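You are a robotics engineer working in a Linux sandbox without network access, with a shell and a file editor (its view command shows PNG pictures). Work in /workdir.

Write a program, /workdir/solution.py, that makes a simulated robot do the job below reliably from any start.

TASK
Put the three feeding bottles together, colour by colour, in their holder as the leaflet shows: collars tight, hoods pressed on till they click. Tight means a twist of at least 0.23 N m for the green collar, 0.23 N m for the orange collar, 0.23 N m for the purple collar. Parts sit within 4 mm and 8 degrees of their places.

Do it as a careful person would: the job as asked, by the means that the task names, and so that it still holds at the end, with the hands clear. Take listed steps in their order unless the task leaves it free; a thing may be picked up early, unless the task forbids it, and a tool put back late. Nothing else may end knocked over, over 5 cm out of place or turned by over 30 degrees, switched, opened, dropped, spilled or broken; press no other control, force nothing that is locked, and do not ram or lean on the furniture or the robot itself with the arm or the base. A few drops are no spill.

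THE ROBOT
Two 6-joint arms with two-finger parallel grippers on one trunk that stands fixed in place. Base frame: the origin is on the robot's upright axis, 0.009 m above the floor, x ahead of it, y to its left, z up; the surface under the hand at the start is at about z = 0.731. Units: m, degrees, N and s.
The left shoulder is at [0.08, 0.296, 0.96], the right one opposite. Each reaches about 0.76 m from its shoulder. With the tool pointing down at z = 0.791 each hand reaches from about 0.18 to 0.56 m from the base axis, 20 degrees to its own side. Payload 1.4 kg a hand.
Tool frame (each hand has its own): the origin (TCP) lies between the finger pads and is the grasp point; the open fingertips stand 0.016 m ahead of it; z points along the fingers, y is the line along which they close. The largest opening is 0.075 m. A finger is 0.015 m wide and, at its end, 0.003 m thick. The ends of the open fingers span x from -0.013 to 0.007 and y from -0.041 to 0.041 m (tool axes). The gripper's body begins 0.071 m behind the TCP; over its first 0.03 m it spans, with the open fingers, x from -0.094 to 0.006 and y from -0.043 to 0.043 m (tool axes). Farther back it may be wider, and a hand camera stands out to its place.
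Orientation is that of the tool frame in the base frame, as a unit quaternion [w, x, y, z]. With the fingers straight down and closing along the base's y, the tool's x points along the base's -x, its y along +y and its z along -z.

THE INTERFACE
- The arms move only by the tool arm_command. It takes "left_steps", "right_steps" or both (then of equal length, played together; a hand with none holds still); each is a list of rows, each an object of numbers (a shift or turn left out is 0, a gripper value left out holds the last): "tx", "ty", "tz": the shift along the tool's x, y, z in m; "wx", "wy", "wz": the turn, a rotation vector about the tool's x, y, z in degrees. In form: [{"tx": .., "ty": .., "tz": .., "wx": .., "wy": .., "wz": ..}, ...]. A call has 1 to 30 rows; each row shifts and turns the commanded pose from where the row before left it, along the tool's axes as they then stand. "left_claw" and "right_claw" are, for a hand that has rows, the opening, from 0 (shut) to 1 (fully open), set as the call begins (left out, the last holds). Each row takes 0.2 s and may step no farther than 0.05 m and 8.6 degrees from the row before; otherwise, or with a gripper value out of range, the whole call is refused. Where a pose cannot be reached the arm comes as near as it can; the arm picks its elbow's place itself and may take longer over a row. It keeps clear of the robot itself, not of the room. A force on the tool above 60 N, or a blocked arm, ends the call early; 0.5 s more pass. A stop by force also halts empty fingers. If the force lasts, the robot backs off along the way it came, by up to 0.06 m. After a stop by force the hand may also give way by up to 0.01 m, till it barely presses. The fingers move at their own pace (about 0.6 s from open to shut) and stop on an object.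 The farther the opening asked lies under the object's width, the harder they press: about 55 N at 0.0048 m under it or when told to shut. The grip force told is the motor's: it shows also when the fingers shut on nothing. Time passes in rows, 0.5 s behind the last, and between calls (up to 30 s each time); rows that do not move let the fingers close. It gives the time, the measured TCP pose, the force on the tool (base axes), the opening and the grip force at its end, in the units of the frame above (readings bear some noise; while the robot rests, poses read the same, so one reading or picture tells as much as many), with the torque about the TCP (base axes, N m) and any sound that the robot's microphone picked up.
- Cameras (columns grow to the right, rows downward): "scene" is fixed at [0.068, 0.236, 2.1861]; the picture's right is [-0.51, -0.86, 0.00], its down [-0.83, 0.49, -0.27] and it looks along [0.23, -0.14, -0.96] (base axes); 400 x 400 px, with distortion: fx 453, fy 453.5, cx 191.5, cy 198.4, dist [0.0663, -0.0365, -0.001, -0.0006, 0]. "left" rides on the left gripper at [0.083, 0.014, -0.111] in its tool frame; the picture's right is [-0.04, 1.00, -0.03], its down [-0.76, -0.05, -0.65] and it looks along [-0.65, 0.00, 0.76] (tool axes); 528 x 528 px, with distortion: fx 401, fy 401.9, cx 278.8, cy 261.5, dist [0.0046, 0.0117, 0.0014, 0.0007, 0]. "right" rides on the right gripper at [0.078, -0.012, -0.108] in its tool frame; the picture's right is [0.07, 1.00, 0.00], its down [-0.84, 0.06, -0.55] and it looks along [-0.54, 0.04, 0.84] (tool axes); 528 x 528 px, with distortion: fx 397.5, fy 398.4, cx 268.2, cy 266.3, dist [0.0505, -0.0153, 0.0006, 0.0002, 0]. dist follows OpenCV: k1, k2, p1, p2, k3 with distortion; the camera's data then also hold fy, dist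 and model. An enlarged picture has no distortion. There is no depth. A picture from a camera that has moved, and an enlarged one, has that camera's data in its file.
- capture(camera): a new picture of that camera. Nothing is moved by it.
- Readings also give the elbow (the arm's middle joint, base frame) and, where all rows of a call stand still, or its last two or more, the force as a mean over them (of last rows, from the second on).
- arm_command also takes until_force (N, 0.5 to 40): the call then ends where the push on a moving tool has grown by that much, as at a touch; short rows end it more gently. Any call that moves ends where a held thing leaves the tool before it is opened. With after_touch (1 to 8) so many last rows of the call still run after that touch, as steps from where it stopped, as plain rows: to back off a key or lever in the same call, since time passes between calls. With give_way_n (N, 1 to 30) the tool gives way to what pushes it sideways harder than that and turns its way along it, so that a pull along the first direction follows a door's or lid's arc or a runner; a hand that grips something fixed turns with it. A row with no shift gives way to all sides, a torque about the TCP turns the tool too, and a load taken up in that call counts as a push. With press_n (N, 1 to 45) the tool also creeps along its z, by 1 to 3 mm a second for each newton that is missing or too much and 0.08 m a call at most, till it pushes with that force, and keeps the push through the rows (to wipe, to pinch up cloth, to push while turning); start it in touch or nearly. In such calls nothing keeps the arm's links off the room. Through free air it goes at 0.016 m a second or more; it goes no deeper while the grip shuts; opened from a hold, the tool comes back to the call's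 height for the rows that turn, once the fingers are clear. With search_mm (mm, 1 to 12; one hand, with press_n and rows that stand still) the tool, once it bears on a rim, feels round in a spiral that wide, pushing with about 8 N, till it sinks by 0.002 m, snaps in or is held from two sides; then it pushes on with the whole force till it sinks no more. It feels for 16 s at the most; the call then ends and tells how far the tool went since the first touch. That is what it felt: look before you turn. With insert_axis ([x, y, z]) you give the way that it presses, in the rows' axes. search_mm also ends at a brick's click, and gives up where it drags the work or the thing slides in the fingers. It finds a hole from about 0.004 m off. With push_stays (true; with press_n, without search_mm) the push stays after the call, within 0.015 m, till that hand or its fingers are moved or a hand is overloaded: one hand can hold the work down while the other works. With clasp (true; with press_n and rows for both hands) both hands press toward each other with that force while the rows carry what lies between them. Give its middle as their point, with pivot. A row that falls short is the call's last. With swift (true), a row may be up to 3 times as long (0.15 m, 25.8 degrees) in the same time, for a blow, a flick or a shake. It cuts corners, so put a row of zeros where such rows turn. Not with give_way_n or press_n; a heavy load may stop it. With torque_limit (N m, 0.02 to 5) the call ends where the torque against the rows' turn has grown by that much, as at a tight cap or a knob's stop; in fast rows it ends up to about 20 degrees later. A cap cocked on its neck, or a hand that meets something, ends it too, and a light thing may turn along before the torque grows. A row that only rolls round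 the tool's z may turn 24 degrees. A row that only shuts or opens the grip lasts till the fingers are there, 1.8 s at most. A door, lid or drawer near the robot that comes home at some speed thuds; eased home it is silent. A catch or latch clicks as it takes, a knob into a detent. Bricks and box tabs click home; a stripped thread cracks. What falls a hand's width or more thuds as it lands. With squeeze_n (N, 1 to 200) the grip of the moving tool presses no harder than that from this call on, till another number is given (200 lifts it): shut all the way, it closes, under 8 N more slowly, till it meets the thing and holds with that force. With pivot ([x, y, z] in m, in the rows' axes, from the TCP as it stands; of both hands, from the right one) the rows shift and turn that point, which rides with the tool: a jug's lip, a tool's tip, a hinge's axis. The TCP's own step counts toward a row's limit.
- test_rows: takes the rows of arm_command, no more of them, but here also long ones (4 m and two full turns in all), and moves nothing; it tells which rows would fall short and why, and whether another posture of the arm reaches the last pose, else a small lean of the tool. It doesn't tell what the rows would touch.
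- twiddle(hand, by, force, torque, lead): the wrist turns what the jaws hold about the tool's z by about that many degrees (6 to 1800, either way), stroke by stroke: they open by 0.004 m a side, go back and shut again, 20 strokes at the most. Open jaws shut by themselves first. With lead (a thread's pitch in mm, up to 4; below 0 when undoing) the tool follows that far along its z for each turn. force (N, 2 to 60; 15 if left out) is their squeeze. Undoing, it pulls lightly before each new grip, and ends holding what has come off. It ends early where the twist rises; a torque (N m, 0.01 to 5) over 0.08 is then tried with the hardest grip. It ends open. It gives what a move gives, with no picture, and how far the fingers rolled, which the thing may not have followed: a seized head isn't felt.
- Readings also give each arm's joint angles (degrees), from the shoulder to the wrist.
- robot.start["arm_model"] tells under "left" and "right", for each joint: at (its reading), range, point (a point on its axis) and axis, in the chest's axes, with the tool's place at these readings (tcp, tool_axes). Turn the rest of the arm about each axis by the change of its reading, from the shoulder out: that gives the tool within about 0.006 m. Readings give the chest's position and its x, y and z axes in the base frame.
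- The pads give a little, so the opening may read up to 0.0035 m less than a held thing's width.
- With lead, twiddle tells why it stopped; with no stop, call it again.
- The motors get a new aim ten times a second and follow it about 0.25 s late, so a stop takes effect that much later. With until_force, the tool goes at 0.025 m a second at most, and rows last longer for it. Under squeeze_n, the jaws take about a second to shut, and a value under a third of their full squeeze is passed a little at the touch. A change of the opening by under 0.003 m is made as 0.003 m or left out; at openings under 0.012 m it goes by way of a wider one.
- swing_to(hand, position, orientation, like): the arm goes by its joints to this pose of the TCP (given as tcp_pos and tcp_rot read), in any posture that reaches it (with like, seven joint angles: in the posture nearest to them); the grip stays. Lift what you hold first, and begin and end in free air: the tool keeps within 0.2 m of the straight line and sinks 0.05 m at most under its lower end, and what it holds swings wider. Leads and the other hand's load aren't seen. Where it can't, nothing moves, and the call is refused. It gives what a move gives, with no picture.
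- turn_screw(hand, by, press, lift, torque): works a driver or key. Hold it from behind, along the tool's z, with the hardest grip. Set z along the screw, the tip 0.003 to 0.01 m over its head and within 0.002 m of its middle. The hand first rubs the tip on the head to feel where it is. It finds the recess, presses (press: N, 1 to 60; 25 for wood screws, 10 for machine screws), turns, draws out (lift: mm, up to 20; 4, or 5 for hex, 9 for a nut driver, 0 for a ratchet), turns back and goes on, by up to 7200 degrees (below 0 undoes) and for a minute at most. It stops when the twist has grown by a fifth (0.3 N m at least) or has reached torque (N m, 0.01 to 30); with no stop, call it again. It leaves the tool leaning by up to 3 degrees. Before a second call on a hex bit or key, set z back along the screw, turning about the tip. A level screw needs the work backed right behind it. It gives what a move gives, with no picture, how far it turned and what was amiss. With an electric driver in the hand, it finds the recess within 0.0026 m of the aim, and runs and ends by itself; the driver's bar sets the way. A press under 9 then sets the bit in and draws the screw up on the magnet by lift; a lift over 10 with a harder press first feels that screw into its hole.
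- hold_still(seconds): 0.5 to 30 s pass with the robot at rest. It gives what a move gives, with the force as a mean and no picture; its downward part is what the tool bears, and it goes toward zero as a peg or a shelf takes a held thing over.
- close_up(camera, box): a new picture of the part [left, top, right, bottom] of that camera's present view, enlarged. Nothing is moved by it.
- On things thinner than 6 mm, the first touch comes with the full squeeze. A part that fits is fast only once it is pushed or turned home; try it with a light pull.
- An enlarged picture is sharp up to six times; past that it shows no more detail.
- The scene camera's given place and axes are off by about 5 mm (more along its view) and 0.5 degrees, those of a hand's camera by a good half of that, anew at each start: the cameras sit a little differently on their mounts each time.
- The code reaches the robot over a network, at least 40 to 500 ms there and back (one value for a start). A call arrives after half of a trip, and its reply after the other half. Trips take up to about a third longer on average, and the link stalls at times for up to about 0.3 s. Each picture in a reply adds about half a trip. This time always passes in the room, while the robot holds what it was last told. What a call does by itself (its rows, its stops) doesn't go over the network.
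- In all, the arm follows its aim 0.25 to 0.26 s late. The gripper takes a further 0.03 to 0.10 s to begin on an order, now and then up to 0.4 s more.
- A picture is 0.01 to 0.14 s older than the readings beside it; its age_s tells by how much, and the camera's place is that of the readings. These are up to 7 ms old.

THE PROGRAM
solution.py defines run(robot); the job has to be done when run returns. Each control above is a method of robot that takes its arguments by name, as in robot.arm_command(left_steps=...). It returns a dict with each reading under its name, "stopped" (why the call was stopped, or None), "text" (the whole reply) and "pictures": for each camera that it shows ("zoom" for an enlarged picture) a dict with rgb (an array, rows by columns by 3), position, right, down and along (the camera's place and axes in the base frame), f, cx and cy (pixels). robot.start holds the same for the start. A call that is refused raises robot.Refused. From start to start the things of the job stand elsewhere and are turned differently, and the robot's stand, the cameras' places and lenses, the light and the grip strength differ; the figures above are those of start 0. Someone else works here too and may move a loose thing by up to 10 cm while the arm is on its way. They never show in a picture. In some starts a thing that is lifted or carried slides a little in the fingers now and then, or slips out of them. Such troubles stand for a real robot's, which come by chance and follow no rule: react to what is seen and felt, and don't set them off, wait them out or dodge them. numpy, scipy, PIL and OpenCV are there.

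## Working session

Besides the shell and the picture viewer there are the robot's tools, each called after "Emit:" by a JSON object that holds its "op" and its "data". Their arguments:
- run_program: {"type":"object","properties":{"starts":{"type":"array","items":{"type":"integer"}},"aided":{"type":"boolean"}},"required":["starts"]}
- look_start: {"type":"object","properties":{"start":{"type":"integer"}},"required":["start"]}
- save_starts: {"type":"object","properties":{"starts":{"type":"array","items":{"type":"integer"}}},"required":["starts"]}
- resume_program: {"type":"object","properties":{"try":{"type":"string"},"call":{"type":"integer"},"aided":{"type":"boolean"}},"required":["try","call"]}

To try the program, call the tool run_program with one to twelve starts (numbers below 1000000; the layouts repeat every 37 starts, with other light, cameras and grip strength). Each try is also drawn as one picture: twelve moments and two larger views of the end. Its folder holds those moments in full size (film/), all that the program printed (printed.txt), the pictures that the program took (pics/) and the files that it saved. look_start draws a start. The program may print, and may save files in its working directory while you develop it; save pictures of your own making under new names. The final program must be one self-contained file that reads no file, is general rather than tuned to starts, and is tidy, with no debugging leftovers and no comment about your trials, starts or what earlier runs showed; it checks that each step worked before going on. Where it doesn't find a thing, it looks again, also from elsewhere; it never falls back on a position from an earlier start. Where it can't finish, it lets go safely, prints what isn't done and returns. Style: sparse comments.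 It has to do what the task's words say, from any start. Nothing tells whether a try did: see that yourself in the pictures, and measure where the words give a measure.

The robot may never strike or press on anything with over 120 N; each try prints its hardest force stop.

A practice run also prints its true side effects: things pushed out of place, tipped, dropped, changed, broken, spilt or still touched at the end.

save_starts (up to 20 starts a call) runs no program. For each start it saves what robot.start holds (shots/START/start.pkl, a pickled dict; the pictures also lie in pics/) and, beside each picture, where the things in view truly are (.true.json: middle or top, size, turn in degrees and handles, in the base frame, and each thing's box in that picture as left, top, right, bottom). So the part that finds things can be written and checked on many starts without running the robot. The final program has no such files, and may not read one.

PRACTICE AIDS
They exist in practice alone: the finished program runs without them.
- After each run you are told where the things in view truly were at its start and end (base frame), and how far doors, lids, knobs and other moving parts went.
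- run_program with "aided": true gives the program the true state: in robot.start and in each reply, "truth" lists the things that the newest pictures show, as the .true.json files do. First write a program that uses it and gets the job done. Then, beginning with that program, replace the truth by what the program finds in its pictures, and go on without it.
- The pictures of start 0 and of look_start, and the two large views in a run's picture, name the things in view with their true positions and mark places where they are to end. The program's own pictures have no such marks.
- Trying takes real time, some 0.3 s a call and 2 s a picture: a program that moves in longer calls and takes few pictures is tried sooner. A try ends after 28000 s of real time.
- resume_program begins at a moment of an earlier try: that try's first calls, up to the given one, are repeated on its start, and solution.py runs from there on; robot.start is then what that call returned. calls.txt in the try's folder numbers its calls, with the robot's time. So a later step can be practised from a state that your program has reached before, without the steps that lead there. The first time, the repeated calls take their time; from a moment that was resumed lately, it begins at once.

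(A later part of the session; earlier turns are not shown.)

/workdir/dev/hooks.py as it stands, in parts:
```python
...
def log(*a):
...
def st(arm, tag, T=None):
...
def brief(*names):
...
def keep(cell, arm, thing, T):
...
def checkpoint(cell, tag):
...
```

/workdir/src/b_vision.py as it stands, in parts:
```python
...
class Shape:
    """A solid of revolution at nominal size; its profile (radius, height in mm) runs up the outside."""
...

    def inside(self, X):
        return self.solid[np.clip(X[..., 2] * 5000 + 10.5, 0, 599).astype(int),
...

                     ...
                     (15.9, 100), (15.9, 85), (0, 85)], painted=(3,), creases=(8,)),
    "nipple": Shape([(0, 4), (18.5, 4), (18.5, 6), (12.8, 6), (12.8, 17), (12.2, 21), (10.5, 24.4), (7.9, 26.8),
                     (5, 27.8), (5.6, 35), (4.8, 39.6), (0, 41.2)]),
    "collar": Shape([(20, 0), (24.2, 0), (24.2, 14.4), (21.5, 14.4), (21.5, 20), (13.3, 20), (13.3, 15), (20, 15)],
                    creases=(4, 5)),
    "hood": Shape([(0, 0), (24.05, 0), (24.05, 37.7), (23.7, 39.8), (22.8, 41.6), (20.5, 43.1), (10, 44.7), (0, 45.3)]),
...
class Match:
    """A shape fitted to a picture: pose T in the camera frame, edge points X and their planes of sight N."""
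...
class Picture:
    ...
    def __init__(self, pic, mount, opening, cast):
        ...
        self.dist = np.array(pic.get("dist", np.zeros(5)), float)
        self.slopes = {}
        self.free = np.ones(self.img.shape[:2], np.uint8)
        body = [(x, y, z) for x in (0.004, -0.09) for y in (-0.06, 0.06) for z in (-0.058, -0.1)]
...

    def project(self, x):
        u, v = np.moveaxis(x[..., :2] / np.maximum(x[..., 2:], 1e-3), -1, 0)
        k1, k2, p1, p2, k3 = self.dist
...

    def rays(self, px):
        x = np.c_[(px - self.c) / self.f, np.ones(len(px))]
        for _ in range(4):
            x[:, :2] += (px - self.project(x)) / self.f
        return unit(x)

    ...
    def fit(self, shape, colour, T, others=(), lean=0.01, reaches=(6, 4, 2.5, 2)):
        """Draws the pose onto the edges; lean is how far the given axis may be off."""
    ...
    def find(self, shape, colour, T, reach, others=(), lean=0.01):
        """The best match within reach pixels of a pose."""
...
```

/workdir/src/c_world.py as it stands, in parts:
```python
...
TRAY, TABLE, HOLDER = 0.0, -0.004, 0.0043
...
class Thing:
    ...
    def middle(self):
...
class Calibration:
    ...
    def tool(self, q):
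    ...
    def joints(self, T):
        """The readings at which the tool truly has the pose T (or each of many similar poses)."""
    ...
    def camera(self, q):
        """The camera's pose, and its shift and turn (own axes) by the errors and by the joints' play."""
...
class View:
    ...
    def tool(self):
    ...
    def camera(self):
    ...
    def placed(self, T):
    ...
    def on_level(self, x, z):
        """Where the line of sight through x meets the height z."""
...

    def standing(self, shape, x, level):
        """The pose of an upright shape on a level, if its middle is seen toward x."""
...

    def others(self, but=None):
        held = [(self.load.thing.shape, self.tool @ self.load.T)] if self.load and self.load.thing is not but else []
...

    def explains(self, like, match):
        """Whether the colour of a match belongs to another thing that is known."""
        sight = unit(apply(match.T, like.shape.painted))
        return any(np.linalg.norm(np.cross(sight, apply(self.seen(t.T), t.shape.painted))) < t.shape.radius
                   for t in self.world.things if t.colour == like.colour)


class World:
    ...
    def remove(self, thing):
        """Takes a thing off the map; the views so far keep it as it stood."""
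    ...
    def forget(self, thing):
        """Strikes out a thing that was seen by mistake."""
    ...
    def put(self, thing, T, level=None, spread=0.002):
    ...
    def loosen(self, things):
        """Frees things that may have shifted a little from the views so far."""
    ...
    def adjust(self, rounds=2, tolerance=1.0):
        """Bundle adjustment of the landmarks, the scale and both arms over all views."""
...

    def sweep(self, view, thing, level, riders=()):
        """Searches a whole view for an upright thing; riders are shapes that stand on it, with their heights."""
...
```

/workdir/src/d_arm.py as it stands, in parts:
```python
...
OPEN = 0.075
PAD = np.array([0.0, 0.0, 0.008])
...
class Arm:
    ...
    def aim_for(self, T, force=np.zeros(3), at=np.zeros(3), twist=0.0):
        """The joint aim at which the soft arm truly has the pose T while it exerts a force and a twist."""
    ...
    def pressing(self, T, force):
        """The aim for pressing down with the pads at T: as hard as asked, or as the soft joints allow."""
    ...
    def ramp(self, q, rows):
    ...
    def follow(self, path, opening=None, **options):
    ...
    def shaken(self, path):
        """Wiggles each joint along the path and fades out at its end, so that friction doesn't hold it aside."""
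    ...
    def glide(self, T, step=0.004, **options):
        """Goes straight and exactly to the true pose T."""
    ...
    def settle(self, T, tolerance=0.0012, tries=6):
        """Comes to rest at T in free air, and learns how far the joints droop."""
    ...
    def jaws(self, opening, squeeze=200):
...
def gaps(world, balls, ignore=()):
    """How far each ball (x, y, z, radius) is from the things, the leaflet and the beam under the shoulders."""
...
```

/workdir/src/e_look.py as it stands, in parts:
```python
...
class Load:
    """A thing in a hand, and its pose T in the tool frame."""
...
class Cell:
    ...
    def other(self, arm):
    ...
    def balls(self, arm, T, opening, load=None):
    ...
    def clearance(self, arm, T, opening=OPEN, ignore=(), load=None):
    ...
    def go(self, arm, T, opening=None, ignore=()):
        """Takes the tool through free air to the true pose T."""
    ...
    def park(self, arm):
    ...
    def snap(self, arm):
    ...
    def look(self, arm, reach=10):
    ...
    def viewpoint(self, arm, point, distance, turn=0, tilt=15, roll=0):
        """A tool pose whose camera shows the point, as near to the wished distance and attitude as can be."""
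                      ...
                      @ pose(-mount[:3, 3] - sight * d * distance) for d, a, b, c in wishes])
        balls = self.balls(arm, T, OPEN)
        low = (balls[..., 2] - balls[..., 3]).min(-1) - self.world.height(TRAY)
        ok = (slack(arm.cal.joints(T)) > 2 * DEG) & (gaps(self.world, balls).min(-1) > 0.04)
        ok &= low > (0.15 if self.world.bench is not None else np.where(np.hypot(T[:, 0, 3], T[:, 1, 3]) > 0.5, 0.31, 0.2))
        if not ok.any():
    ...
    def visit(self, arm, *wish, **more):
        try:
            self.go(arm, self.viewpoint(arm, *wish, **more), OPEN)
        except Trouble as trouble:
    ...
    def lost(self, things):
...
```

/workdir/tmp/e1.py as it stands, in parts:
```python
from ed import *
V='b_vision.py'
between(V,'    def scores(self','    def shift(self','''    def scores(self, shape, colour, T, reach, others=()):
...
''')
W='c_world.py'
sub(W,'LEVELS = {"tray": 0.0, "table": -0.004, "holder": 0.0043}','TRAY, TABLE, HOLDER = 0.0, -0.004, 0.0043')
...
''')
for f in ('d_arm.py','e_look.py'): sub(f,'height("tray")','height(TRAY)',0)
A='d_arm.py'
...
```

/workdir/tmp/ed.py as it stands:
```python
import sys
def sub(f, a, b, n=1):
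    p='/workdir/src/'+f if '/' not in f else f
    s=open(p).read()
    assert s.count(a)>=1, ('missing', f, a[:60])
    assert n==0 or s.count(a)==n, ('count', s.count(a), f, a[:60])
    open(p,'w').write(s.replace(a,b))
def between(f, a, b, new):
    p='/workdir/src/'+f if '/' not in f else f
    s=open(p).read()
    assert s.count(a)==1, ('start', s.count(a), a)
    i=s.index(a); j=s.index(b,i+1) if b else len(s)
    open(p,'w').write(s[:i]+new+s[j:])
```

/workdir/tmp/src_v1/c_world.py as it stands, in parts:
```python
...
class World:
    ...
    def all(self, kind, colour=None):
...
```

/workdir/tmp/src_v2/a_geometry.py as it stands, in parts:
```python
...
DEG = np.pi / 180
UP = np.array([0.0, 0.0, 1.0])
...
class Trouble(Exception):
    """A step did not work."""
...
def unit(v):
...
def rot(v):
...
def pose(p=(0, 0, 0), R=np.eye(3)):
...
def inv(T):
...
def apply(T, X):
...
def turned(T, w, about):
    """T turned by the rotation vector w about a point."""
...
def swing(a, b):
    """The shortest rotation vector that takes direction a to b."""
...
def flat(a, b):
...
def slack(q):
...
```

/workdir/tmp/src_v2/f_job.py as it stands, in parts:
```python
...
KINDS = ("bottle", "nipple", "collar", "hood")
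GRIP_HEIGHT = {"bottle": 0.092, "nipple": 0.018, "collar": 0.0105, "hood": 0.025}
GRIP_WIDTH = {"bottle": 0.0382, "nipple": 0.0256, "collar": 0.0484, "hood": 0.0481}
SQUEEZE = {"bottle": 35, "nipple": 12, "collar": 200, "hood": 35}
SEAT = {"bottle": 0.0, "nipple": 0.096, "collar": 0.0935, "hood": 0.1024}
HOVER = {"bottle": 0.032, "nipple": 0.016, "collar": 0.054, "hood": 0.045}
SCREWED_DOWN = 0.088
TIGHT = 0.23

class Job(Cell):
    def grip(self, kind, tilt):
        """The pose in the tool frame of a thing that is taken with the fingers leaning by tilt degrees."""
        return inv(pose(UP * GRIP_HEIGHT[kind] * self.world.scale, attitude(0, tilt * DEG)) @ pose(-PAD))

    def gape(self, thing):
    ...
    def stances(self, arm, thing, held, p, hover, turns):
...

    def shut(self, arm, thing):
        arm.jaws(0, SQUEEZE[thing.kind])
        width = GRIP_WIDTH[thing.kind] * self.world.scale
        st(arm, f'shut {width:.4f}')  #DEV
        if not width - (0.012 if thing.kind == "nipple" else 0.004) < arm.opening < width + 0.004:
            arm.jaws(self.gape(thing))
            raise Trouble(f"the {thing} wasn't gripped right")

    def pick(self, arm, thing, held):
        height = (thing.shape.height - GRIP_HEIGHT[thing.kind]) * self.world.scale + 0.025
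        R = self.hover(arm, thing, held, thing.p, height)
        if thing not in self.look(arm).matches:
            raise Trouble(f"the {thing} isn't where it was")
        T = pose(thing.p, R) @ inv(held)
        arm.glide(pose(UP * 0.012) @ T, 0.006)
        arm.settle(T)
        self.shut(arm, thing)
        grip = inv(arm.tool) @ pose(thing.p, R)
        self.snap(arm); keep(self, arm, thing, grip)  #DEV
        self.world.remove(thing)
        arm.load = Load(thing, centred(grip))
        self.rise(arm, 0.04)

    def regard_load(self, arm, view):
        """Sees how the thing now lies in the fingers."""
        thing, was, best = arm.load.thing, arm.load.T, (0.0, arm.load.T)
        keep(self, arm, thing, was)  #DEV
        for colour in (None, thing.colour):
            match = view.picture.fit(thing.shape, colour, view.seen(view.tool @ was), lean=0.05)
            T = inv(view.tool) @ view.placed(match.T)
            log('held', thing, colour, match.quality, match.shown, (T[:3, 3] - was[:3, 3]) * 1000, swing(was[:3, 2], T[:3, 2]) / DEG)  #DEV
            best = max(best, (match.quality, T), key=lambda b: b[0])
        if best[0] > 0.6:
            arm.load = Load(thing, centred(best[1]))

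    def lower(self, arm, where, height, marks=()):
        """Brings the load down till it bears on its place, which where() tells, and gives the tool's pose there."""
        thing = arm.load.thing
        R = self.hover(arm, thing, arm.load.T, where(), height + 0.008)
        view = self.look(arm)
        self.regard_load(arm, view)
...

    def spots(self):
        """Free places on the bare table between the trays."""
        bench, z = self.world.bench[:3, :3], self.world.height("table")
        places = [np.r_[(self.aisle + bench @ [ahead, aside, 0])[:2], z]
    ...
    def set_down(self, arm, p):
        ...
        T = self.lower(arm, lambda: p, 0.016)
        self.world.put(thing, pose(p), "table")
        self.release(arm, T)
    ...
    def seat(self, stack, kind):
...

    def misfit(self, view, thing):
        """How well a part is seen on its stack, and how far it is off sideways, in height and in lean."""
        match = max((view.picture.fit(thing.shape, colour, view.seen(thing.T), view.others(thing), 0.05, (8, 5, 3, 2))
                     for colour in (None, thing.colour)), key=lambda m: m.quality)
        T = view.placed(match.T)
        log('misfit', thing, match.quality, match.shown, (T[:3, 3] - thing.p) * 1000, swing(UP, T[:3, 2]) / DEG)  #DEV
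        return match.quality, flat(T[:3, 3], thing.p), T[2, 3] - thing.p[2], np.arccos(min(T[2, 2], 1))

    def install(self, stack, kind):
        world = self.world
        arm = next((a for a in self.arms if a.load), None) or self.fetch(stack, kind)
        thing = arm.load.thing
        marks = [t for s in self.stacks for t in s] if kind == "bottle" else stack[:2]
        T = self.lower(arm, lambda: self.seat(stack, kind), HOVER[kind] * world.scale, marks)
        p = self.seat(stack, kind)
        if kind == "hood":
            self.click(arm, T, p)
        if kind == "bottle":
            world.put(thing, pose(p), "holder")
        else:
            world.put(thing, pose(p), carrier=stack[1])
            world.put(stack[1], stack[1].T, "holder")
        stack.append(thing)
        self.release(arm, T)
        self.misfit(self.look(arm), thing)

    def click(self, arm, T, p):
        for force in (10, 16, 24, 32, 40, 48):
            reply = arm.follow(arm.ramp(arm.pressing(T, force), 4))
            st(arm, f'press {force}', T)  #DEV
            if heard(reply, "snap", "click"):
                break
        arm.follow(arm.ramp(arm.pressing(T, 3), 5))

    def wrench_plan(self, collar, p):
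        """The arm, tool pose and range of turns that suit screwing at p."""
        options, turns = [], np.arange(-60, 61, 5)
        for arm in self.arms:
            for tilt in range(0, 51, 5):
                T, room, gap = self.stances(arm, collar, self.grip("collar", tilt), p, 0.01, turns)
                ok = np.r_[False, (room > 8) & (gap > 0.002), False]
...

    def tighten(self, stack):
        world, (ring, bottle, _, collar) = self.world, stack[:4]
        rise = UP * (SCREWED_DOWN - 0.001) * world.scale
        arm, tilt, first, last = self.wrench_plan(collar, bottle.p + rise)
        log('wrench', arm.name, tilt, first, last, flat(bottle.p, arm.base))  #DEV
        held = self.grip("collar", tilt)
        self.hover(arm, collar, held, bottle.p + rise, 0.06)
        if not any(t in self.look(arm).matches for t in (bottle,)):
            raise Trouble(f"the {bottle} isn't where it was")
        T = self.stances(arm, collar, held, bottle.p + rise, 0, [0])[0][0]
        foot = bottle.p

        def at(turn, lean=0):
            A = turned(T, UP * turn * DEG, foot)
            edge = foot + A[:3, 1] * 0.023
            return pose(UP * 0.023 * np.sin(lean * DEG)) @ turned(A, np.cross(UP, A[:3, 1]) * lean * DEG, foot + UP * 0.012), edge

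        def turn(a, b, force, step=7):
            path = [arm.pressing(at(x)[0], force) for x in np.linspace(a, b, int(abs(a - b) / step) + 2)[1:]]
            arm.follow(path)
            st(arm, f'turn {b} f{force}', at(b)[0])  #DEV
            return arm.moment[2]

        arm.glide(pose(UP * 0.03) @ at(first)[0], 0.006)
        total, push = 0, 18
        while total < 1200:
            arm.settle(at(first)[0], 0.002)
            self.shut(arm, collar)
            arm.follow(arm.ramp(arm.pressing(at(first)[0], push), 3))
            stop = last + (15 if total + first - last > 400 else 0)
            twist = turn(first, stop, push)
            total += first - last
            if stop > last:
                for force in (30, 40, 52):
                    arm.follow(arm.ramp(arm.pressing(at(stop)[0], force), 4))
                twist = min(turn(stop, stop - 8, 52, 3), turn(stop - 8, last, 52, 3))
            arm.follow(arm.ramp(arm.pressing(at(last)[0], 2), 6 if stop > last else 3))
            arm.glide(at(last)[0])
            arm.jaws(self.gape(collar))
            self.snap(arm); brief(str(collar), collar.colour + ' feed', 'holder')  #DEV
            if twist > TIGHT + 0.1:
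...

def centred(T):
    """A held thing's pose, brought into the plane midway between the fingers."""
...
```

```bash
cd /workdir; for r in 018 019; do ./L ${r}_start12 | grep -v settle | sed 's/tool \[[^]]*\]//; s/err \[[^]]*\] \[[^]]*\]//' | cut -c1-170 | head -48; echo; done
```

```text
[315 669.9] tilt (np.float64(0.41), 10)
[315 669.9] cost 0.16 [-6.9 51.2 75.7 41.3 -2.1 -16.6]
[317 676.0] hover   aim-read [-0.4 -0.1 -0.06 -0.72 -0.44 -0.45] F [2.1 0.3 0.] M [0.04 0.02 0.06] open 75.0 0.1
[322 690.1] down   aim-read [0.11 0.31 -0.91 0.51 -0.15 -0.25] F [-1.3 0.6 -0.8] M [0. 0. 0.03] open 75.0 0.0
[323 693.9] down   aim-read [0.14 0.31 -0.61 0.42 -0.01 -0.19] F [0.4 -0.4 -0.2] M [0.02 0.02 -0.01] open 75.0 0.0
[324 696.4] shut   aim-read [0.11 0.31 -0.63 0.44 -0.01 -0.16] F [-0.1 -0.1 -0.4] M [-0.03 0.01 -0.01] open 52.1 20.7
[325 700.9] up   aim-read [0.1 -0.57 -0.73 0.36 0.14 -0.17] F [0.7 0.4 -0.8] M [-0.03 -0.03 0.01] open 52.1 20.8
[326 700.9] held purple hood 0.7286 0.6759 shift [-0.8 -0.52 2.] turn [-1.93 0.52 0.36]
[326 700.9] truth {purple hood, [0.522, -0.347, 0.823], yaw: 174.0, tilt: 1, foot_top_z: [0.798, 0.847]}
[326 700.9] cost 0.0 [35.3 42.6 63.3 60.6 0.6 1.4]
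[332 717.2] held purple hood 0.6556 0.6818 shift [-0.45 0.94 1.45] turn [3.67 -0.61 -0.69]
[332 717.2] truth {purple hood, [0.44, -0.037, 0.939], yaw: -125.0, tilt: 2, foot_top_z: [0.913, 0.964]}
[335 729.9] down 0.0225   aim-read [-0.03 -0.23 0.84 -0.42 0.2 -0.03] F [-1.1 -1.2 -0.2] M [0.02 -0.01 -0.01] open 52.1 20.9
[336 735.1] down 0   aim-read [0.02 0.09 -0.03 -0.23 0.23 0.05] F [-0.9 -1.1 -0.3] M [0. -0.03 0.02] open 52.1 20.7
[337 738.7] push   aim-read [-0.14 0.41 0.25 0.02 0.18 0.11] F [1.1 0.9 2.1] M [-0.05 0.06 -0.03] open 52.1 21.1
[338 738.7] held purple hood 0.6178 0.6786 shift [-2.37 -0.52 2.44] turn [0.73 -3.47 -0.25]
[338 738.7] truth {purple hood, [0.44, -0.039, 0.885], yaw: -125.0, tilt: 2, foot_top_z: [0.86, 0.911]}
[338 738.7] T collar [0.44, -0.038] z0.844 yaw152.0 tilt1 hood [0.44, -0.039] z0.86 yaw-125.0 tilt2 
[340 742.5] f8   aim-read [-0.01 1.89 1.03 0.01 -0.09 0.12] F [-0.3 0.6 5.] M [-0.08 0.01 0.] open 51.9 53.5
[341 744.2] >> arm_command None [heard: snap]
[341 744.2] f15   aim-read [0.01 3.93 1.97 -0.17 -0.18 0.18] F [0.9 1. 14.1] M [-0.2 0.01 0.02] open 51.9 54.0
[342 744.2] held purple hood 0.75 0.6786 shift [0.138 -0.122 0.008] turn [-0.8 -1.39 0.03]
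[342 744.2] T collar [0.44, -0.039] z0.844 yaw152.0 tilt1 hood [0.44, -0.04] z0.859 yaw-126.0 tilt2 
[343 746.4] f22   aim-read [0. 6. 3. -0.2 -0.4 0.3] F [0.8 0.3 19.] M [-0.28 0.08 0.] open 51.9 53.2
[344 748.0] f30   aim-read [0. 8.2 4.3 -0.7 -0.8 0.3] F [1. 1.1 24.7] M [-0.34 0.08 0.03] open 51.9 53.9
[345 748.0] held purple hood 0.7143 0.6696 shift [0.077 0.006 -0.016] turn [-0.029 -0.315 -0.008]
[345 748.0] T collar [0.44, -0.039] z0.844 yaw152.0 tilt1 hood [0.44, -0.04] z0.859 yaw-126.0 tilt2 
[346 750.3] f38   aim-read [-0.2 10. 5.4 -0.4 -0.9 0.4] F [1.5 1.5 30.8] M [-0.37 0.02 -0.02] open 51.9 52.8
[347 751.9] f46   aim-read [-0.4 12.2 6.7 -0.3 -1.2 0.6] F [-0.6 -0.7 34.3] M [-0.18 -0.17 0.07] open 51.9 54.2
[348 753.5] f54   aim-read [-0.4 14.2 8.1 -0.5 -1.7 0.6] F [-2. -0.5 41.2] M [-0.27 -0.18 0.04] open 51.9 53.1
[349 753.5] held purple hood 0.52 0.6339 shift [1.35 -0.86 -3.65] turn [-1.69 -2.82 0.06]
[349 753.5] T collar [0.441, -0.037] z0.844 yaw152.0 tilt0 hood [0.441, -0.038] z0.859 yaw-125.0 tilt0 
[351 759.2] rest   aim-read [0.02 0.16 -1.22 1.22 0.41 -0.14] F [1. 0.2 -1.6] M [-0.01 -0.08 0.02] open 51.9 53.0
[352 762.6] lift   aim-read [0.1 -0.1 -0.98 1.02 0.35 -0.08] F [-0.9 -0.2 -1.4] M [0.02 -0.09 -0.01] open 51.9 53.5
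[353 762.6] T bottle [0.44, -0.037] z0.761 yaw-111.0 tilt1 collar [0.441, -0.038] z0.855 yaw152.0 tilt1 hood [0.441, -0.039] z0.87 yaw-126.0 tilt1 
[357 772.2] T bottle [0.44, -0.036] z0.75 yaw-111.0 tilt0 collar [0.44, -0.036] z0.844 yaw152.0 tilt0 hood [0.44, -0.036] z0.86 yaw-125.0 tilt0 
[357 772.2] CHECKPOINT hood
[357 772.2] cost 0.4513 [10.5 16.7 149.1 -16.8 -18.8 -30.]
[359 778.4] hover   aim-read [-0.37 0.85 0.87 -2.41 -0.74 -0.54] F [0.2 0.5 0.8] M [-0.03 0.08 0.02] open 74.8 0.1
[362 786.5] down   aim-read [-0. -0.1 -0.26 0.01 -0.04 -0.2] F [0.1 0.8 0.] M [0. 0.02 -0.03] open 74.8 0.0
[363 790.3] down   aim-read [-0.02 0.09 -0.68 0.46 0.11 0.] F [0.3 0. -0.2] M [-0.01 -0.01 -0.02] open 74.8 0.2
[364 792.3] shut   aim-read [-0.02 0.05 -0.58 0.29 0.07 0.03] F [-1.9 0.3 -0.4] M [-0.03 0.01 0.] open 51.0 55.3
[365 796.7] up   aim-read [-0.09 -0.25 -0.26 0.08 0.02 -0.01] F [0.2 -0.1 -0.6] M [0.02 -0.02 -0.02] open 51.0 55.2
[366 796.7] held green collar 0.7311 0.75 shift [-0.016 -0.45 0.129] turn [0.06 0.018 -0.042]
[366 796.7] truth {green collar, [0.372, -0.282, 0.816], yaw: 0.0, tilt: 0, foot_top_z: [0.805, 0.827]}
[366 796.7] cost 0.0 [51. 40.7 77.9 23.2 2.4 1.]
[372 814.2] held green collar 0.571 0.75 shift [0.09 -0.011 -0.098] turn [0.071 0.055 -0.05]
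[372 814.2] truth {green collar, [0.407, 0.127, 0.925], yaw: 78.0, tilt: 0, foot_top_z: [0.914, 0.936]}

[320 681.8] f10 s0 l0   aim-read [-0.06 2.53 1.04 -0.37 0.01 -1.84] F [0.5 -0.6 4.4] M [-0.02 0.05 0.05] open 51.0 55.0
[321 683.5] f10 s0 l0   aim-read [-0.18 2.78 0.58 0.06 -0.03 -1.74] F [-0.4 0. 5.2] M [0. 0.07 0.06] open 51.0 54.9
[322 683.5] T holder [0.424, 0.045] z0.742 yaw-78.0 tilt0 bottle [0.439, -0.036] z0.75 yaw-133.0 tilt1 
[324 687.6] f10 s3 l3   aim-read [0.78 2.79 0.32 -2.08 1.97 -2.58] F [0.1 -2.7 6.5] M [-0.07 0.04 0.12] open 51.0 55.1
[325 689.3] f10 s3 l3   aim-read [0.47 2.68 0.49 -2.1 2.33 -2.59] F [-1.4 -5. 5.8] M [-0.11 0. 0.09] open 51.0 54.7
[326 689.3] T holder [0.424, 0.045] z0.742 yaw-78.0 tilt0 bottle [0.439, -0.034] z0.75 yaw-157.0 tilt4 
[328 693.4] f10 s5 l4   aim-read [1.2 2.97 -0.25 -2.75 3.62 -2.95] F [-1.9 -6.6 6.] M [-0.24 -0.05 0.12] open 51.0 55.5
[329 695.0] f10 s5 l4   aim-read [0.92 2.85 -0.03 -2.68 4.15 -3.43] F [-2.1 -6.5 6.] M [-0.23 -0.09 0.09] open 51.0 55.0
[330 695.0] T holder [0.424, 0.045] z0.742 yaw-78.0 tilt0 bottle [0.44, -0.033] z0.75 yaw179.0 tilt5 
[332 699.3] f10 s7 l4   aim-read [1.2 2.6 0.1 -3.6 5.3 -3.1] F [-0.1 -6. 7.7] M [-0.32 -0.04 0.1] open 51.0 55.3
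[333 700.9] f10 s7 l4   aim-read [1.15 2.61 0.12 -3.22 4.9 -3.91] F [-0.5 -6.4 8.] M [-0.3 -0.08 0.18] open 51.0 55.1
[334 700.9] T holder [0.423, 0.053] z0.742 yaw-79.0 tilt0 bottle [0.438, -0.026] z0.75 yaw156.0 tilt4 
[342 720.6] f22 s6 l4   aim-read [1.8 6.4 2.1 -5.6 5.7 -3.2] F [-0.7 -7.1 18.9] M [-0.07 -0.03 0.18] open 51.3 54.8
[343 722.3] f22 s6 l4   aim-read [1.6 6.2 2.4 -5.8 5.6 -3.2] F [0.1 -6. 18.8] M [-0.13 -0.06 0.15] open 51.3 55.0
[344 722.3] T holder [0.423, 0.051] z0.742 yaw-79.0 tilt0 bottle [0.438, -0.028] z0.75 yaw133.0 tilt3 
[346 726.6] f22 s8 l4   aim-read [1.8 6.2 2.2 -6.7 7. -4.5] F [1.3 -9. 21.2] M [-0.22 -0.12 0.26] open 51.3 55.3
[347 728.2] f22 s8 l4   aim-read [1.5 6.1 2.4 -6.6 7.3 -4.3] F [1.2 -7. 18.2] M [-0.31 -0.16 0.18] open 51.3 54.7
[348 728.2] T holder [0.423, 0.051] z0.742 yaw-79.0 tilt0 bottle [0.439, -0.027] z0.749 yaw109.0 tilt5 
[350 732.3] f22 s10 l4   aim-read [1.8 6. 2.3 -7.4 8.7 -5.7] F [-2.2 -9.6 19.1] M [-0.42 -0.27 0.28] open 51.3 54.9
[351 734.0] f22 s10 l4   aim-read [1.9 6. 2.3 -7.3 8.5 -5.8] F [-0.8 -10.1 19.4] M [-0.42 -0.23 0.27] open 51.3 55.0
[352 734.0] T holder [0.423, 0.051] z0.742 yaw-79.0 tilt0 bottle [0.439, -0.027] z0.749 yaw86.0 tilt4 
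[354 738.2] f22 s12 l4   aim-read [1.8 5.8 1.9 -6.1 7.4 -4.6] F [-1.7 -7.3 16.9] M [-0.72 -0.39 0.12] open 51.3 55.5
[355 739.9] f22 s12 l4   aim-read [1.5 5.7 2.1 -6. 7.3 -5.] F [-0.1 -7.9 19.6] M [-0.7 -0.22 0.21] open 51.3 54.4
[356 739.9] T holder [0.432, 0.075] z0.742 yaw-85.0 tilt0 bottle [0.438, -0.007] z0.75 yaw63.0 tilt0 
[363 758.1] drag 0.01   aim-read [0.24 -0.18 -0.82 -1.05 1.65 -0.29] F [-1.3 -3. -2.] M [-0.11 -0.02 -0.06] open 50.8 55.3
[364 758.1] T holder [0.432, 0.076] z0.742 yaw-86.0 tilt0 bottle [0.441, -0.012] z0.751 yaw64.0 tilt7 
[365 762.3] drag 0.02   aim-read [0.38 -0.72 0.52 -2.08 2.23 -0.35] F [1.5 -0.7 -1.3] M [-0.2 -0.02 0.02] open 50.6 54.3
[366 762.3] T holder [0.431, 0.08] z0.742 yaw-86.0 tilt0 bottle [0.441, -0.006] z0.753 yaw64.0 tilt7 
[367 766.4] drag 0.03   aim-read [0.7 -0.57 0.24 -2.44 3.41 -0.68] F [1.6 -1.1 -0.8] M [-0.24 -0.02 -0.02] open 50.6 54.6
[368 766.4] T holder [0.431, 0.08] z0.742 yaw-86.0 tilt0 bottle [0.441, -0.004] z0.753 yaw63.0 tilt6 
[369 770.9] drag 0.02   aim-read [-0.45 -0.1 -0.52 1.77 -1.58 0.32] F [-1.3 0.6 -1.] M [0.15 0. 0.03] open 50.6 54.5
[370 770.9] T holder [0.431, 0.074] z0.742 yaw-86.0 tilt0 bottle [0.44, -0.012] z0.75 yaw63.0 tilt6 
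[371 775.5] drag 0.0   aim-read [-0.45 -0.12 -0.47 1.6 -1.89 0.25] F [0. 0.2 -0.7] M [0.1 0.01 0.01] open 50.6 54.1
[372 775.5] T holder [0.434, 0.055] z0.742 yaw-86.0 tilt0 bottle [0.443, -0.031] z0.75 yaw64.0 tilt6 
[373 780.0] drag -0.02   aim-read [-0.37 -0.15 -0.12 0.83 -1.56 0.25] F [-1.2 0.1 -0.9] M [0.1 0.02 0.01] open 50.6 54.3
[374 780.0] T holder [0.438, 0.033] z0.742 yaw-86.0 tilt0 bottle [0.448, -0.053] z0.752 yaw63.0 tilt6 
[375 784.5] drag -0.04   aim-read [-0.47 -0.35 0.36 0.4 -1.83 0.37] F [-0.6 1.1 0.] M [0.11 0.03 0.01] open 50.6 54.0
[376 784.5] T holder [0.441, 0.015] z0.742 yaw-86.0 tilt0 bottle [0.452, -0.071] z0.753 yaw63.0 tilt6 
[377 789.0] drag -0.06   aim-read [-0.36 -0.34 0.09 0.62 -1.77 0.27] F [-0.2 2.3 -0.6] M [0.13 -0.01 0.01] open 50.6 54.4
[378 789.0] T holder [0.446, -0.005] z0.742 yaw-85.0 tilt0 bottle [0.457, -0.091] z0.751 yaw63.0 tilt6 
[378 789.0] cpu 0.7711
```

```bash
cd /workdir; cat > tmp/e2.py <<'EOF'
from ed import *
V='b_vision.py'; W='c_world.py'; E='e_look.py'; A='d_arm.py'
between(V,'    "nipple": Shape','    "collar"','''    "nipple": Shape([(0, 0), (13, 0), (13, 4), (18.5, 4), (18.5, 6), (12.8, 6), (12.8, 17), (12.2, 21), (10.5, 24.4),
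                     (7.9, 26.8), (5, 27.8), (5.6, 35), (4.8, 39.8), (0, 41.4)]),
''')
sub(V,'''    "collar": Shape([(20, 0), (24.2, 0), (24.2, 14.4), (21.5, 14.4), (21.5, 20), (13.3, 20), (13.3, 15), (20, 15)],
                    creases=(4, 5)),''','''    "collar": Shape([(22, 0), (24.2, 0), (24.2, 14.4), (21.5, 14.4), (21.5, 20), (13.3, 20), (13.3, 15), (20, 15),
                     (20, 0), (22, 0)], creases=(4, 5, 8)),''')
sub(V,'''    def inside(self, X):''','''    def depth(self, R):
        """How far the lowest point lies under the middle in the attitude R."""
        return (self.p[:, 0] * np.hypot(*R[:2, 2]) - (self.p[:, 1] - self.height / 2) * R[2, 2]).max()

    def inside(self, X):''')
sub(V,'''        self.slopes = {}
''','''        self.slopes, self.warp = {}, np.eye(3)
''')
sub(V,'''        u, v = np.moveaxis(x[..., :2] /''','''        x = x @ self.warp
        u, v = np.moveaxis(x[..., :2] /''')
sub(V,'''        for _ in range(4):
            x[:, :2] += (px - self.project(x)) / self.f
''','''        for _ in range(4):
            x[:, :2] += (px - self.project(x)) / self.f / np.diag(self.warp)[:2]
''')
sub(V,'''    def project(self, x):''','''    def squashed(self, direction, to):
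        """The same picture, for fitting a thing that is squashed along a direction."""
        picture = copy.copy(self)
        picture.warp = np.eye(3) + (to - 1) * np.outer(direction, direction)
        return picture

    def project(self, x):''')
between(W,'    def standing(self','    def others','''    def standing(self, shape, x, level, R=np.eye(3)):
        """The pose of a shape that rests on a level, if its middle is seen toward x."""
        s = self.world.scale
        return pose(self.on_level(x, self.world.height(level) + shape.depth(R) * s) - R @ shape.middle * s, R)

''')
between(W,'    def sweep(self',None,'''    def sweep(self, view, thing, level, attitudes=(np.eye(3),), riders=()):
        """Searches a whole view for a thing; riders are shapes that stand on it, with their heights."""
        picture, shape, peaks, taken, found = view.picture, thing.shape, [], [], []
        grid = np.array([(u, v) for u in range(44, picture.size[0], 88) for v in range(44, picture.size[1], 88)])
        for T in (view.standing(shape, ray, level, R) for ray in picture.rays(grid) for R in attitudes):
            if flat(T[:3, 3], view.camera[:3, 3]) < 0.6:
                peaks += picture.peaks(shape, thing.colour, view.seen(T), 28, count=3)
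        for score, T in sorted(peaks, key=lambda p: -p[0]):
            if score < 0.06 or len(taken) == 7 + 2 * len(attitudes):
                break
            if view.explains(thing, Match(T), 0.5):
                continue
            T = view.standing(shape, apply(T, shape.middle), level, view.placed(T)[:3, :3])
            if all(flat(T[:3, 3], S[:3, 3]) > 0.012 or T[:3, 2] @ S[:3, 2] < 0.99 for S in taken):
                taken.append(T)
                others = [(rider, view.seen(pose(UP * rise) @ T)) for rider, rise in riders] + view.others()
                match = picture.fit(shape, thing.colour, view.seen(T), others, 0.04 if abs(T[2, 2]) > 0.99 else 0.2)
                T = view.standing(shape, apply(match.T, shape.middle), level, T[:3, :3])
                size = np.linalg.norm(view.seen(T)[:3, 3]) / np.linalg.norm(match.T[:3, 3])
                if match.quality > 0.5 and match.shown > (0.3 if riders else 0.5) and 0.85 < size < 1.17:
                    found.append(match)
        return found
''')
sub(W,'def explains(self, like, match):','def explains(self, like, match, share=1.0):')
sub(W,'''t.shape.painted))) < t.shape.radius
''','''t.shape.painted))) < share * t.shape.radius
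''')
sub(E,'''        balls = self.balls(arm, T, OPEN)
        low = (balls[..., 2] - balls[..., 3]).min(-1) - self.world.height(TRAY)
        ok = (slack(arm.cal.joints(T)) > 2 * DEG) & (gaps(self.world, balls).min(-1) > 0.04)
''','''        low = (self.balls(arm, T, OPEN) @ [0, 0, 1, -1]).min(-1) - self.world.height(TRAY)
        ok = (slack(arm.cal.joints(T)) > 2 * DEG) & (self.clearance(arm, T, load=arm.load) > 0.035)
''')
sub(E,'''self.go(arm, self.viewpoint(arm, *wish, **more), OPEN)''','''self.go(arm, self.viewpoint(arm, *wish, **more), None if arm.load else OPEN)''')
open('/workdir/src/e_look.py','a').write('''
    def sight(self, arm, things):
        """Whether one of the things is seen in its place, from here or else from farther off."""
        if any(t in self.world.views[-1].matches for t in things):
            return True
        back = arm.tool
        seen = self.visit(arm, things[0].middle, 0.26) and set(things) & set(self.look(arm).matches)
        if seen:
            self.go(arm, back)
        return bool(seen)

    def examine(self, arm, thing, T, riders):
        """Checks a sighting from close by and enters the thing into the map if it holds."""
        world, shape, sights = self.world, thing.shape, []
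        for turn, tilt in ((-40, 10), (40, 10), (0, 35), (0, -5)):
            if len(sights) == 2 or not self.visit(arm, apply(T, shape.middle), 0.26, turn, tilt):
                continue
            view = self.look(arm)
            others = [(rider, view.seen(pose(UP * rise) @ T)) for rider, rise in riders] + view.others()
            match = view.picture.find(shape, thing.colour, view.seen(T), 50, others, 0.1)
            match = view.picture.fit(shape, thing.colour, match.T, others, 0.1)
            log('examine', thing, match.quality, match.shown, view.placed(match.T)[:3, 3], view.placed(match.T)[:3, 2])  #DEV
            if match.quality > 0.55 and match.shown > 0.25:
                sights.append((view, match))
                T = view.placed(match.T)
            elif match.shown > 0.6 and match.quality < 0.35 and not sights:
                break
        if len(sights) < 2:
            return False
        axis = unit(sum(v.placed(m.T)[:3, 2] * m.shown for v, m in sights))
        R = np.eye(3) if axis[2] > np.cos(4 * DEG) else rot(swing(T[:3, 2], axis)) @ T[:3, :3]
        world.put(thing, pose(T[:3, 3], R), None, 0.02)
        for view, match in sights:
            view.matches[thing] = match
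        world.adjust(3, 5)
        log('examined', thing, thing.p, R[:, 2], [m.miss for _, m in sights], (thing.p[2] - world.height(TRAY)) * 1000)  #DEV
        if max(m.miss for _, m in sights) > 2:
            world.forget(thing)
            return False
        level = min((TRAY, TABLE, HOLDER), key=lambda z: abs(world.height(z) - thing.p[2]))
        if R[2, 2] == 1 and abs(world.height(level) - thing.p[2]) < 0.003:
            thing.level = level
        return True

    def hunt(self, thing, riders=()):
        """Searches for a thing that has been moved or has fallen, outward from where it last was."""
        world, last = self.world, np.r_[thing.middle[:2], self.world.height(TRAY) + 0.03]
        lying = rot([0, (113 if thing.kind == "nipple" else 90) * DEG, 0])
        fallen = [rot(UP * a * DEG) @ lying for a in range(0, 360, 30)] + [rot([0, np.pi, 0])]
        around = [last + rot(UP * a * DEG) @ [far, 0, 0] for far, step in ((0.12, 90), (0.28, 45)) for a in range(0, 360, step)]
        for point, distance, turn, tilt in ([(last, 0.36, 0, 0), (last, 0.36, 50, -10), (last, 0.36, -50, -10)]
                                            + [(p, 0.4, 0, -5) for p in around]):
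            arm = min((a for a in self.arms if not a.load), key=lambda a: abs(flat(point, a.base) - 0.35))
            self.park(self.other(arm))
            if not self.visit(arm, point, distance, turn, tilt):
                continue
            view = self.look(arm)
            level = HOLDER if any(thing in stack for stack in self.stacks) else TRAY
            for attitudes in ([np.eye(3)], fallen)[:1 if level == HOLDER else 2]:
                matches = world.sweep(view, thing, level, attitudes, riders)
                log('hunt', thing, len(attitudes), [(round(m.quality, 2), view.placed(m.T)[:3, 3]) for m in matches]); brief(thing.kind)  #DEV
                for match in sorted(matches, key=lambda m: -m.quality)[:2]:
                    if self.examine(arm, thing, view.placed(match.T), riders):
                        return
        raise Trouble(f"the {thing} can't be found")
''')
J='f_job.py'
between(J,'    def shut(self','    def spots','''    def shut(self, arm, thing):
        width = GRIP_WIDTH[thing.kind] * self.world.scale
        for _ in range(2):
            arm.jaws(0, SQUEEZE[thing.kind])
            st(arm, f'shut {width:.4f}')  #DEV
            if width - (0.012 if thing.kind == "nipple" else 0.004) < arm.opening < width + 0.004:
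                return
        raise Trouble(f"the {thing} wasn't gripped right")

    def pick(self, arm, thing, held):
        height = (thing.shape.height - GRIP_HEIGHT[thing.kind]) * self.world.scale + 0.025
        R = self.hover(arm, thing, held, thing.p, height)
        self.look(arm)
        if not self.sight(arm, [thing]):
            self.world.remove(thing)
            raise Trouble(f"the {thing} isn't where it was")
        T = pose(thing.p, R) @ inv(held)
        arm.glide(pose(UP * 0.012) @ T, 0.006)
        arm.settle(T)
        self.world.loosen([thing])
        self.shut(arm, thing)
        grip = inv(arm.tool) @ pose(thing.p, R)
        self.snap(arm); keep(self, arm, thing, grip)  #DEV
        self.world.remove(thing)
        arm.load = Load(thing, centred(grip))
        self.rise(arm, 0.04)

    def regard_load(self, arm, view):
        """Sees how the thing now lies in the fingers."""
        thing, was, mount, s = arm.load.thing, arm.load.T, arm.cal.mount, self.world.scale
        keep(self, arm, thing, was)  #DEV
        picture = view.picture.squashed(mount[1, :3], 0.8 if thing.kind == "nipple" else 1)

        def fitted(across, down, turn):
            T = inv(mount) @ turned(was, np.array([0, turn * DEG, 0]), PAD) @ pose([across, 0, -down])
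            T[:3, 3] = np.linalg.solve(picture.warp, T[:3, 3]) / s
            match = picture.fit(thing.shape, None, T, lean=0.08)
            return match.quality, mount @ pose(picture.warp @ match.T[:3, 3] * s, match.T[:3, :3])

        quality, T = fitted(0, 0, 0)
        log('held', thing, quality, (T[:3, 3] - was[:3, 3]) * 1000, swing(was[:3, 2], T[:3, 2]) / DEG)  #DEV
        if quality < 0.6:
            best = max((fitted(x, z, turn) for x in (-0.004, 0, 0.004) for z in (-0.003, 0, 0.003, 0.006, 0.009)
                        for turn in (-10, 0, 10)), key=lambda f: f[0])
            quality, T = best if best[0] > quality + 0.12 else (quality, T)
            log('held search', best[0], (best[1][:3, 3] - was[:3, 3]) * 1000, swing(was[:3, 2], best[1][:3, 2]) / DEG)  #DEV
        if quality > 0.45:
            arm.load = Load(thing, centred(T))

    def lower(self, arm, where, height, marks=()):
        """Brings the load down till it bears on its place, which where() tells, and gives the tool's pose there."""
        thing = arm.load.thing
        R = self.hover(arm, thing, arm.load.T, where(), height + 0.008)
        self.regard_load(arm, self.look(arm))
        if marks and not self.sight(arm, marks):
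            self.holder_lost = True
            raise Trouble(f"the place for the {thing} isn't where it was")
        p = where()
        T = pose(p, R) @ inv(arm.load.T)
        arm.settle(pose(UP * height) @ T, tries=2)
        arm.settle(pose(UP * min(0.022, height / 2)) @ T, tries=2 if thing.kind == "nipple" else 1)
        arm.glide(T, 0.002)
        for size in (0, 0.002, 0.004):
            ring = [size * np.array([np.cos(a), np.sin(a), 0]) for a in np.arange(12 if size else 0) * 0.9]
            path = [arm.aim_for(pose(d) @ T, -4 * UP, p) for d in ring + [np.zeros(3)]]
            arm.follow(arm.shaken(arm.ramp(path[0], 3) + path[1:]))
            st(arm, f'push {size}', T)  #DEV
            if (arm.tool @ arm.load.T)[2, 3] < p[2] + (0.003 if thing.kind == "hood" else 0.0018):
                return T
        self.snap(arm)  #DEV
        arm.glide(T)
        self.rise(arm, height)
        raise Trouble(f"the {thing} doesn't go down into its place")

    def release(self, arm, T):
        thing = arm.load.thing
        arm.glide(T)
        arm.load = None
        arm.jaws(self.gape(thing))
        self.rise(arm, (thing.shape.height - GRIP_HEIGHT[thing.kind]) + (0.05 if thing.kind == "collar" else 0.025))

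''')
sub(J,'height("table")','height(TABLE)'); sub(J,'pose(p), "table")','pose(p), TABLE)')
sub(J,'''class Job(Cell):
''','''class Job(Cell):
    holder_lost = False

''')
between(J,'    def misfit(self','    def wrench_plan','''    def misfit(self, view, thing):
        """How well a part is seen on its stack, and how far it is off sideways, in height and in lean."""
        others = view.others(thing)
        match = max((view.picture.fit(thing.shape, colour, view.seen(pose(UP * up) @ thing.T), others, 0.05)
                     for colour in (None, thing.colour) for up in (0, 0.003, -0.003)), key=lambda m: m.quality)
        T, eye = view.placed(match.T), view.camera[:3, 3]
        sight = unit(apply(T, thing.shape.middle) - eye)
        aside, up, deep = np.linalg.solve(np.c_[unit(np.cross(UP, sight)), UP, sight], apply(T, thing.shape.middle) - thing.middle)
        log('misfit', thing, match.quality, match.shown, np.array([aside, up, deep]) * 1000, swing(UP, T[:3, 2]) / DEG)  #DEV
        return match.quality, abs(aside), up, np.arccos(min(T[2, 2], 1))

    def marks(self, stack):
        return stack[:0:-1] or stack + [t for s in self.stacks for t in s]

    def install(self, stack, kind):
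        world = self.world
        arm = next((a for a in self.arms if a.load), None) or self.fetch(stack, kind)
        thing = arm.load.thing
        T = self.lower(arm, lambda: self.seat(stack, kind), HOVER[kind] * world.scale, self.marks(stack))
        if kind == "hood":
            self.click(arm, T)
        if kind == "bottle":
            world.put(thing, stack[0].T, HOLDER)
        else:
            world.mount(thing, stack[1], SEAT[kind])
            world.loosen([thing])
        stack.append(thing)
        self.release(arm, T)
        self.misfit(self.look(arm), thing)

    def click(self, arm, T):
        arm.jaws(0)
        for force in (10, 16, 24, 32, 40, 48):
            reply = arm.follow(arm.ramp(arm.pressing(T, force), 4))
            st(arm, f'press {force}', T)  #DEV
            if heard(reply, "snap", "click"):
                break
        arm.follow(arm.ramp(arm.pressing(T, 3), 5))

''')
between(J,'    def tighten(self','def centred','''    def tighten(self, stack):
        world, (ring, bottle, _, collar) = self.world, stack[:4]
        rise = UP * (SCREWED_DOWN - 0.001) * world.scale
        arm, tilt, first, last = self.wrench_plan(collar, bottle.p + rise)
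        log('wrench', arm.name, tilt, first, last, flat(bottle.p, arm.base))  #DEV
        held = self.grip("collar", tilt)
        self.hover(arm, collar, held, bottle.p + rise, 0.065)
        self.look(arm)
        if not self.sight(arm, self.marks(stack)):
            self.holder_lost = True
            raise Trouble(f"the {bottle} isn't where it was")
        T = self.stances(arm, collar, held, bottle.p + rise, 0, [0])[0][0]
        foot = bottle.p

        def at(turn, lean=0):
            A = turned(T, UP * turn * DEG, foot)
            return pose(UP * 0.023 * np.sin(abs(lean) * DEG)) @ turned(A, np.cross(UP, A[:3, 1]) * lean * DEG, foot + UP * 0.012)

        def aim(turn, force, lean=0):
            if lean:
                return arm.aim_for(at(turn, lean), -UP * force, foot + at(turn)[:3, 1] * 0.023 * np.sign(lean))
            return arm.pressing(at(turn), force)

        def twist(a, b, force, lean=0, step=7):
            path = [aim(x, force, lean) for x in np.linspace(a, b, int(abs(a - b) / step) + 2)[1:]]
            arm.follow(path + path[-1:] * 2)
            st(arm, f'turn {b} f{force} l{lean}', at(b, lean))  #DEV
            return arm.moment[2]

        def wring(start, force, lean, goal):
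            arm.follow(arm.ramp(aim(start, force), 10))
            if lean:
                arm.follow([aim(start, force, x) for x in np.linspace(0, lean, 8)[1:]])
            best = 0
            for x in range(start, last, -4):
                best = max(best, twist(x, x - 4, force, lean, 2))
                if best > goal + 0.05:
                    break
            if lean:
                arm.follow([aim(x - 4, force, y) for y in np.linspace(lean, 0, 8)[1:]])
            return best > goal, x - 4

        arm.glide(pose(UP * 0.03) @ at(first)[0], 0.006)
        total, push, idle, tight = 0, 18, [], False
        stages = [(52, 0), (52, 0), (52, 0), (28, 7), (28, 9), (28, -9), (28, 11)]
        while stages and not tight:
            arm.settle(at(first), 0.002)
            self.shut(arm, collar)
            arm.follow(arm.ramp(aim(first, push), 3))
            total += first - last - 3
            end = last + (20 if total > 540 else 0)
            idle.append(twist(first, end, push))
            if end > last:
                tight, end = wring(end, *stages.pop(0), TIGHT + 0.06 + max(0.04, min(idle[:3])))
            arm.follow(arm.ramp(aim(end, 2), 8 if total > 540 else 3))
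            arm.glide(at(end))
            arm.jaws(self.gape(collar))
            view = self.look(arm)
            collar.rise += self.misfit(view, collar)[2]
            log('total', total, 'collar at', collar.rise / world.scale * 1000, 'axis', (bottle.p - foot) * 1000); brief(str(collar), collar.colour + ' feed', 'holder')  #DEV
            T, foot = pose(bottle.p - foot) @ T, bottle.p
            if not tight:
                arm.follow(arm.shaken([arm.aim_for(at(x)) for x in np.linspace(end, first, int((first - end) / 10) + 2)[1:]])[:-10])
        world.mount(collar, bottle, SCREWED_DOWN)
        world.loosen([t for s in self.stacks for t in s])
        self.rise(arm, 0.065)
        self.misfit(self.look(arm), collar)

    def recover(self):
        """Gets the hands clear and finds whatever has gone astray."""
        world = self.world
        for arm in self.arms:
            if arm.load:
                arm.follow([arm.aim] * 4)
                st(arm, 'recover'); self.snap(arm); brief(arm.load.thing.kind)  #DEV
                if arm.opening < 0.5 * GRIP_WIDTH[arm.load.thing.kind]:
                    world.put(arm.load.thing, arm.tool @ arm.load.T)
                    world.remove(arm.load.thing)
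                    arm.load = None
            if not arm.load and arm.tool[2, 3] < world.height(TRAY) + 0.16:
                arm.jaws(max(0.05, min(OPEN, arm.opening + 0.02)))
                self.rise(arm, 0.06)
        for thing in self.lost([t for kind in KINDS for t in self.parts[kind]]):
            if not any(arm.load and arm.load.thing is thing for arm in self.arms):
                self.hunt(thing)
                if thing.level is None:
                    checkpoint(self, 'askew')  #DEV
                    raise RuntimeError("askew")

    def attempt(self, step, *details):
        for _ in range(4):
            try:
                return step(*details)
            except Trouble as trouble:
                print(trouble)
                log('TROUBLE', trouble)  #DEV
                checkpoint(self, 'trouble')  #DEV
                self.recover()
        raise Trouble("gave up")

    def assemble(self):
        for i, kind in enumerate(KINDS):
            for stack in self.stacks:
                if len(stack) == i + 1:
                    self.attempt(self.install, stack, kind)
            checkpoint(self, kind)  #DEV
            if kind == "collar":
                for stack in self.stacks[::-1]:
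                    self.attempt(self.tighten, stack)
                checkpoint(self, 'tight')  #DEV
        for arm in self.arms:
            self.park(arm)


''')
EOF
cd tmp && python3 e2.py && cd .. && ./build.sh dev
```

```text
(no output)
```

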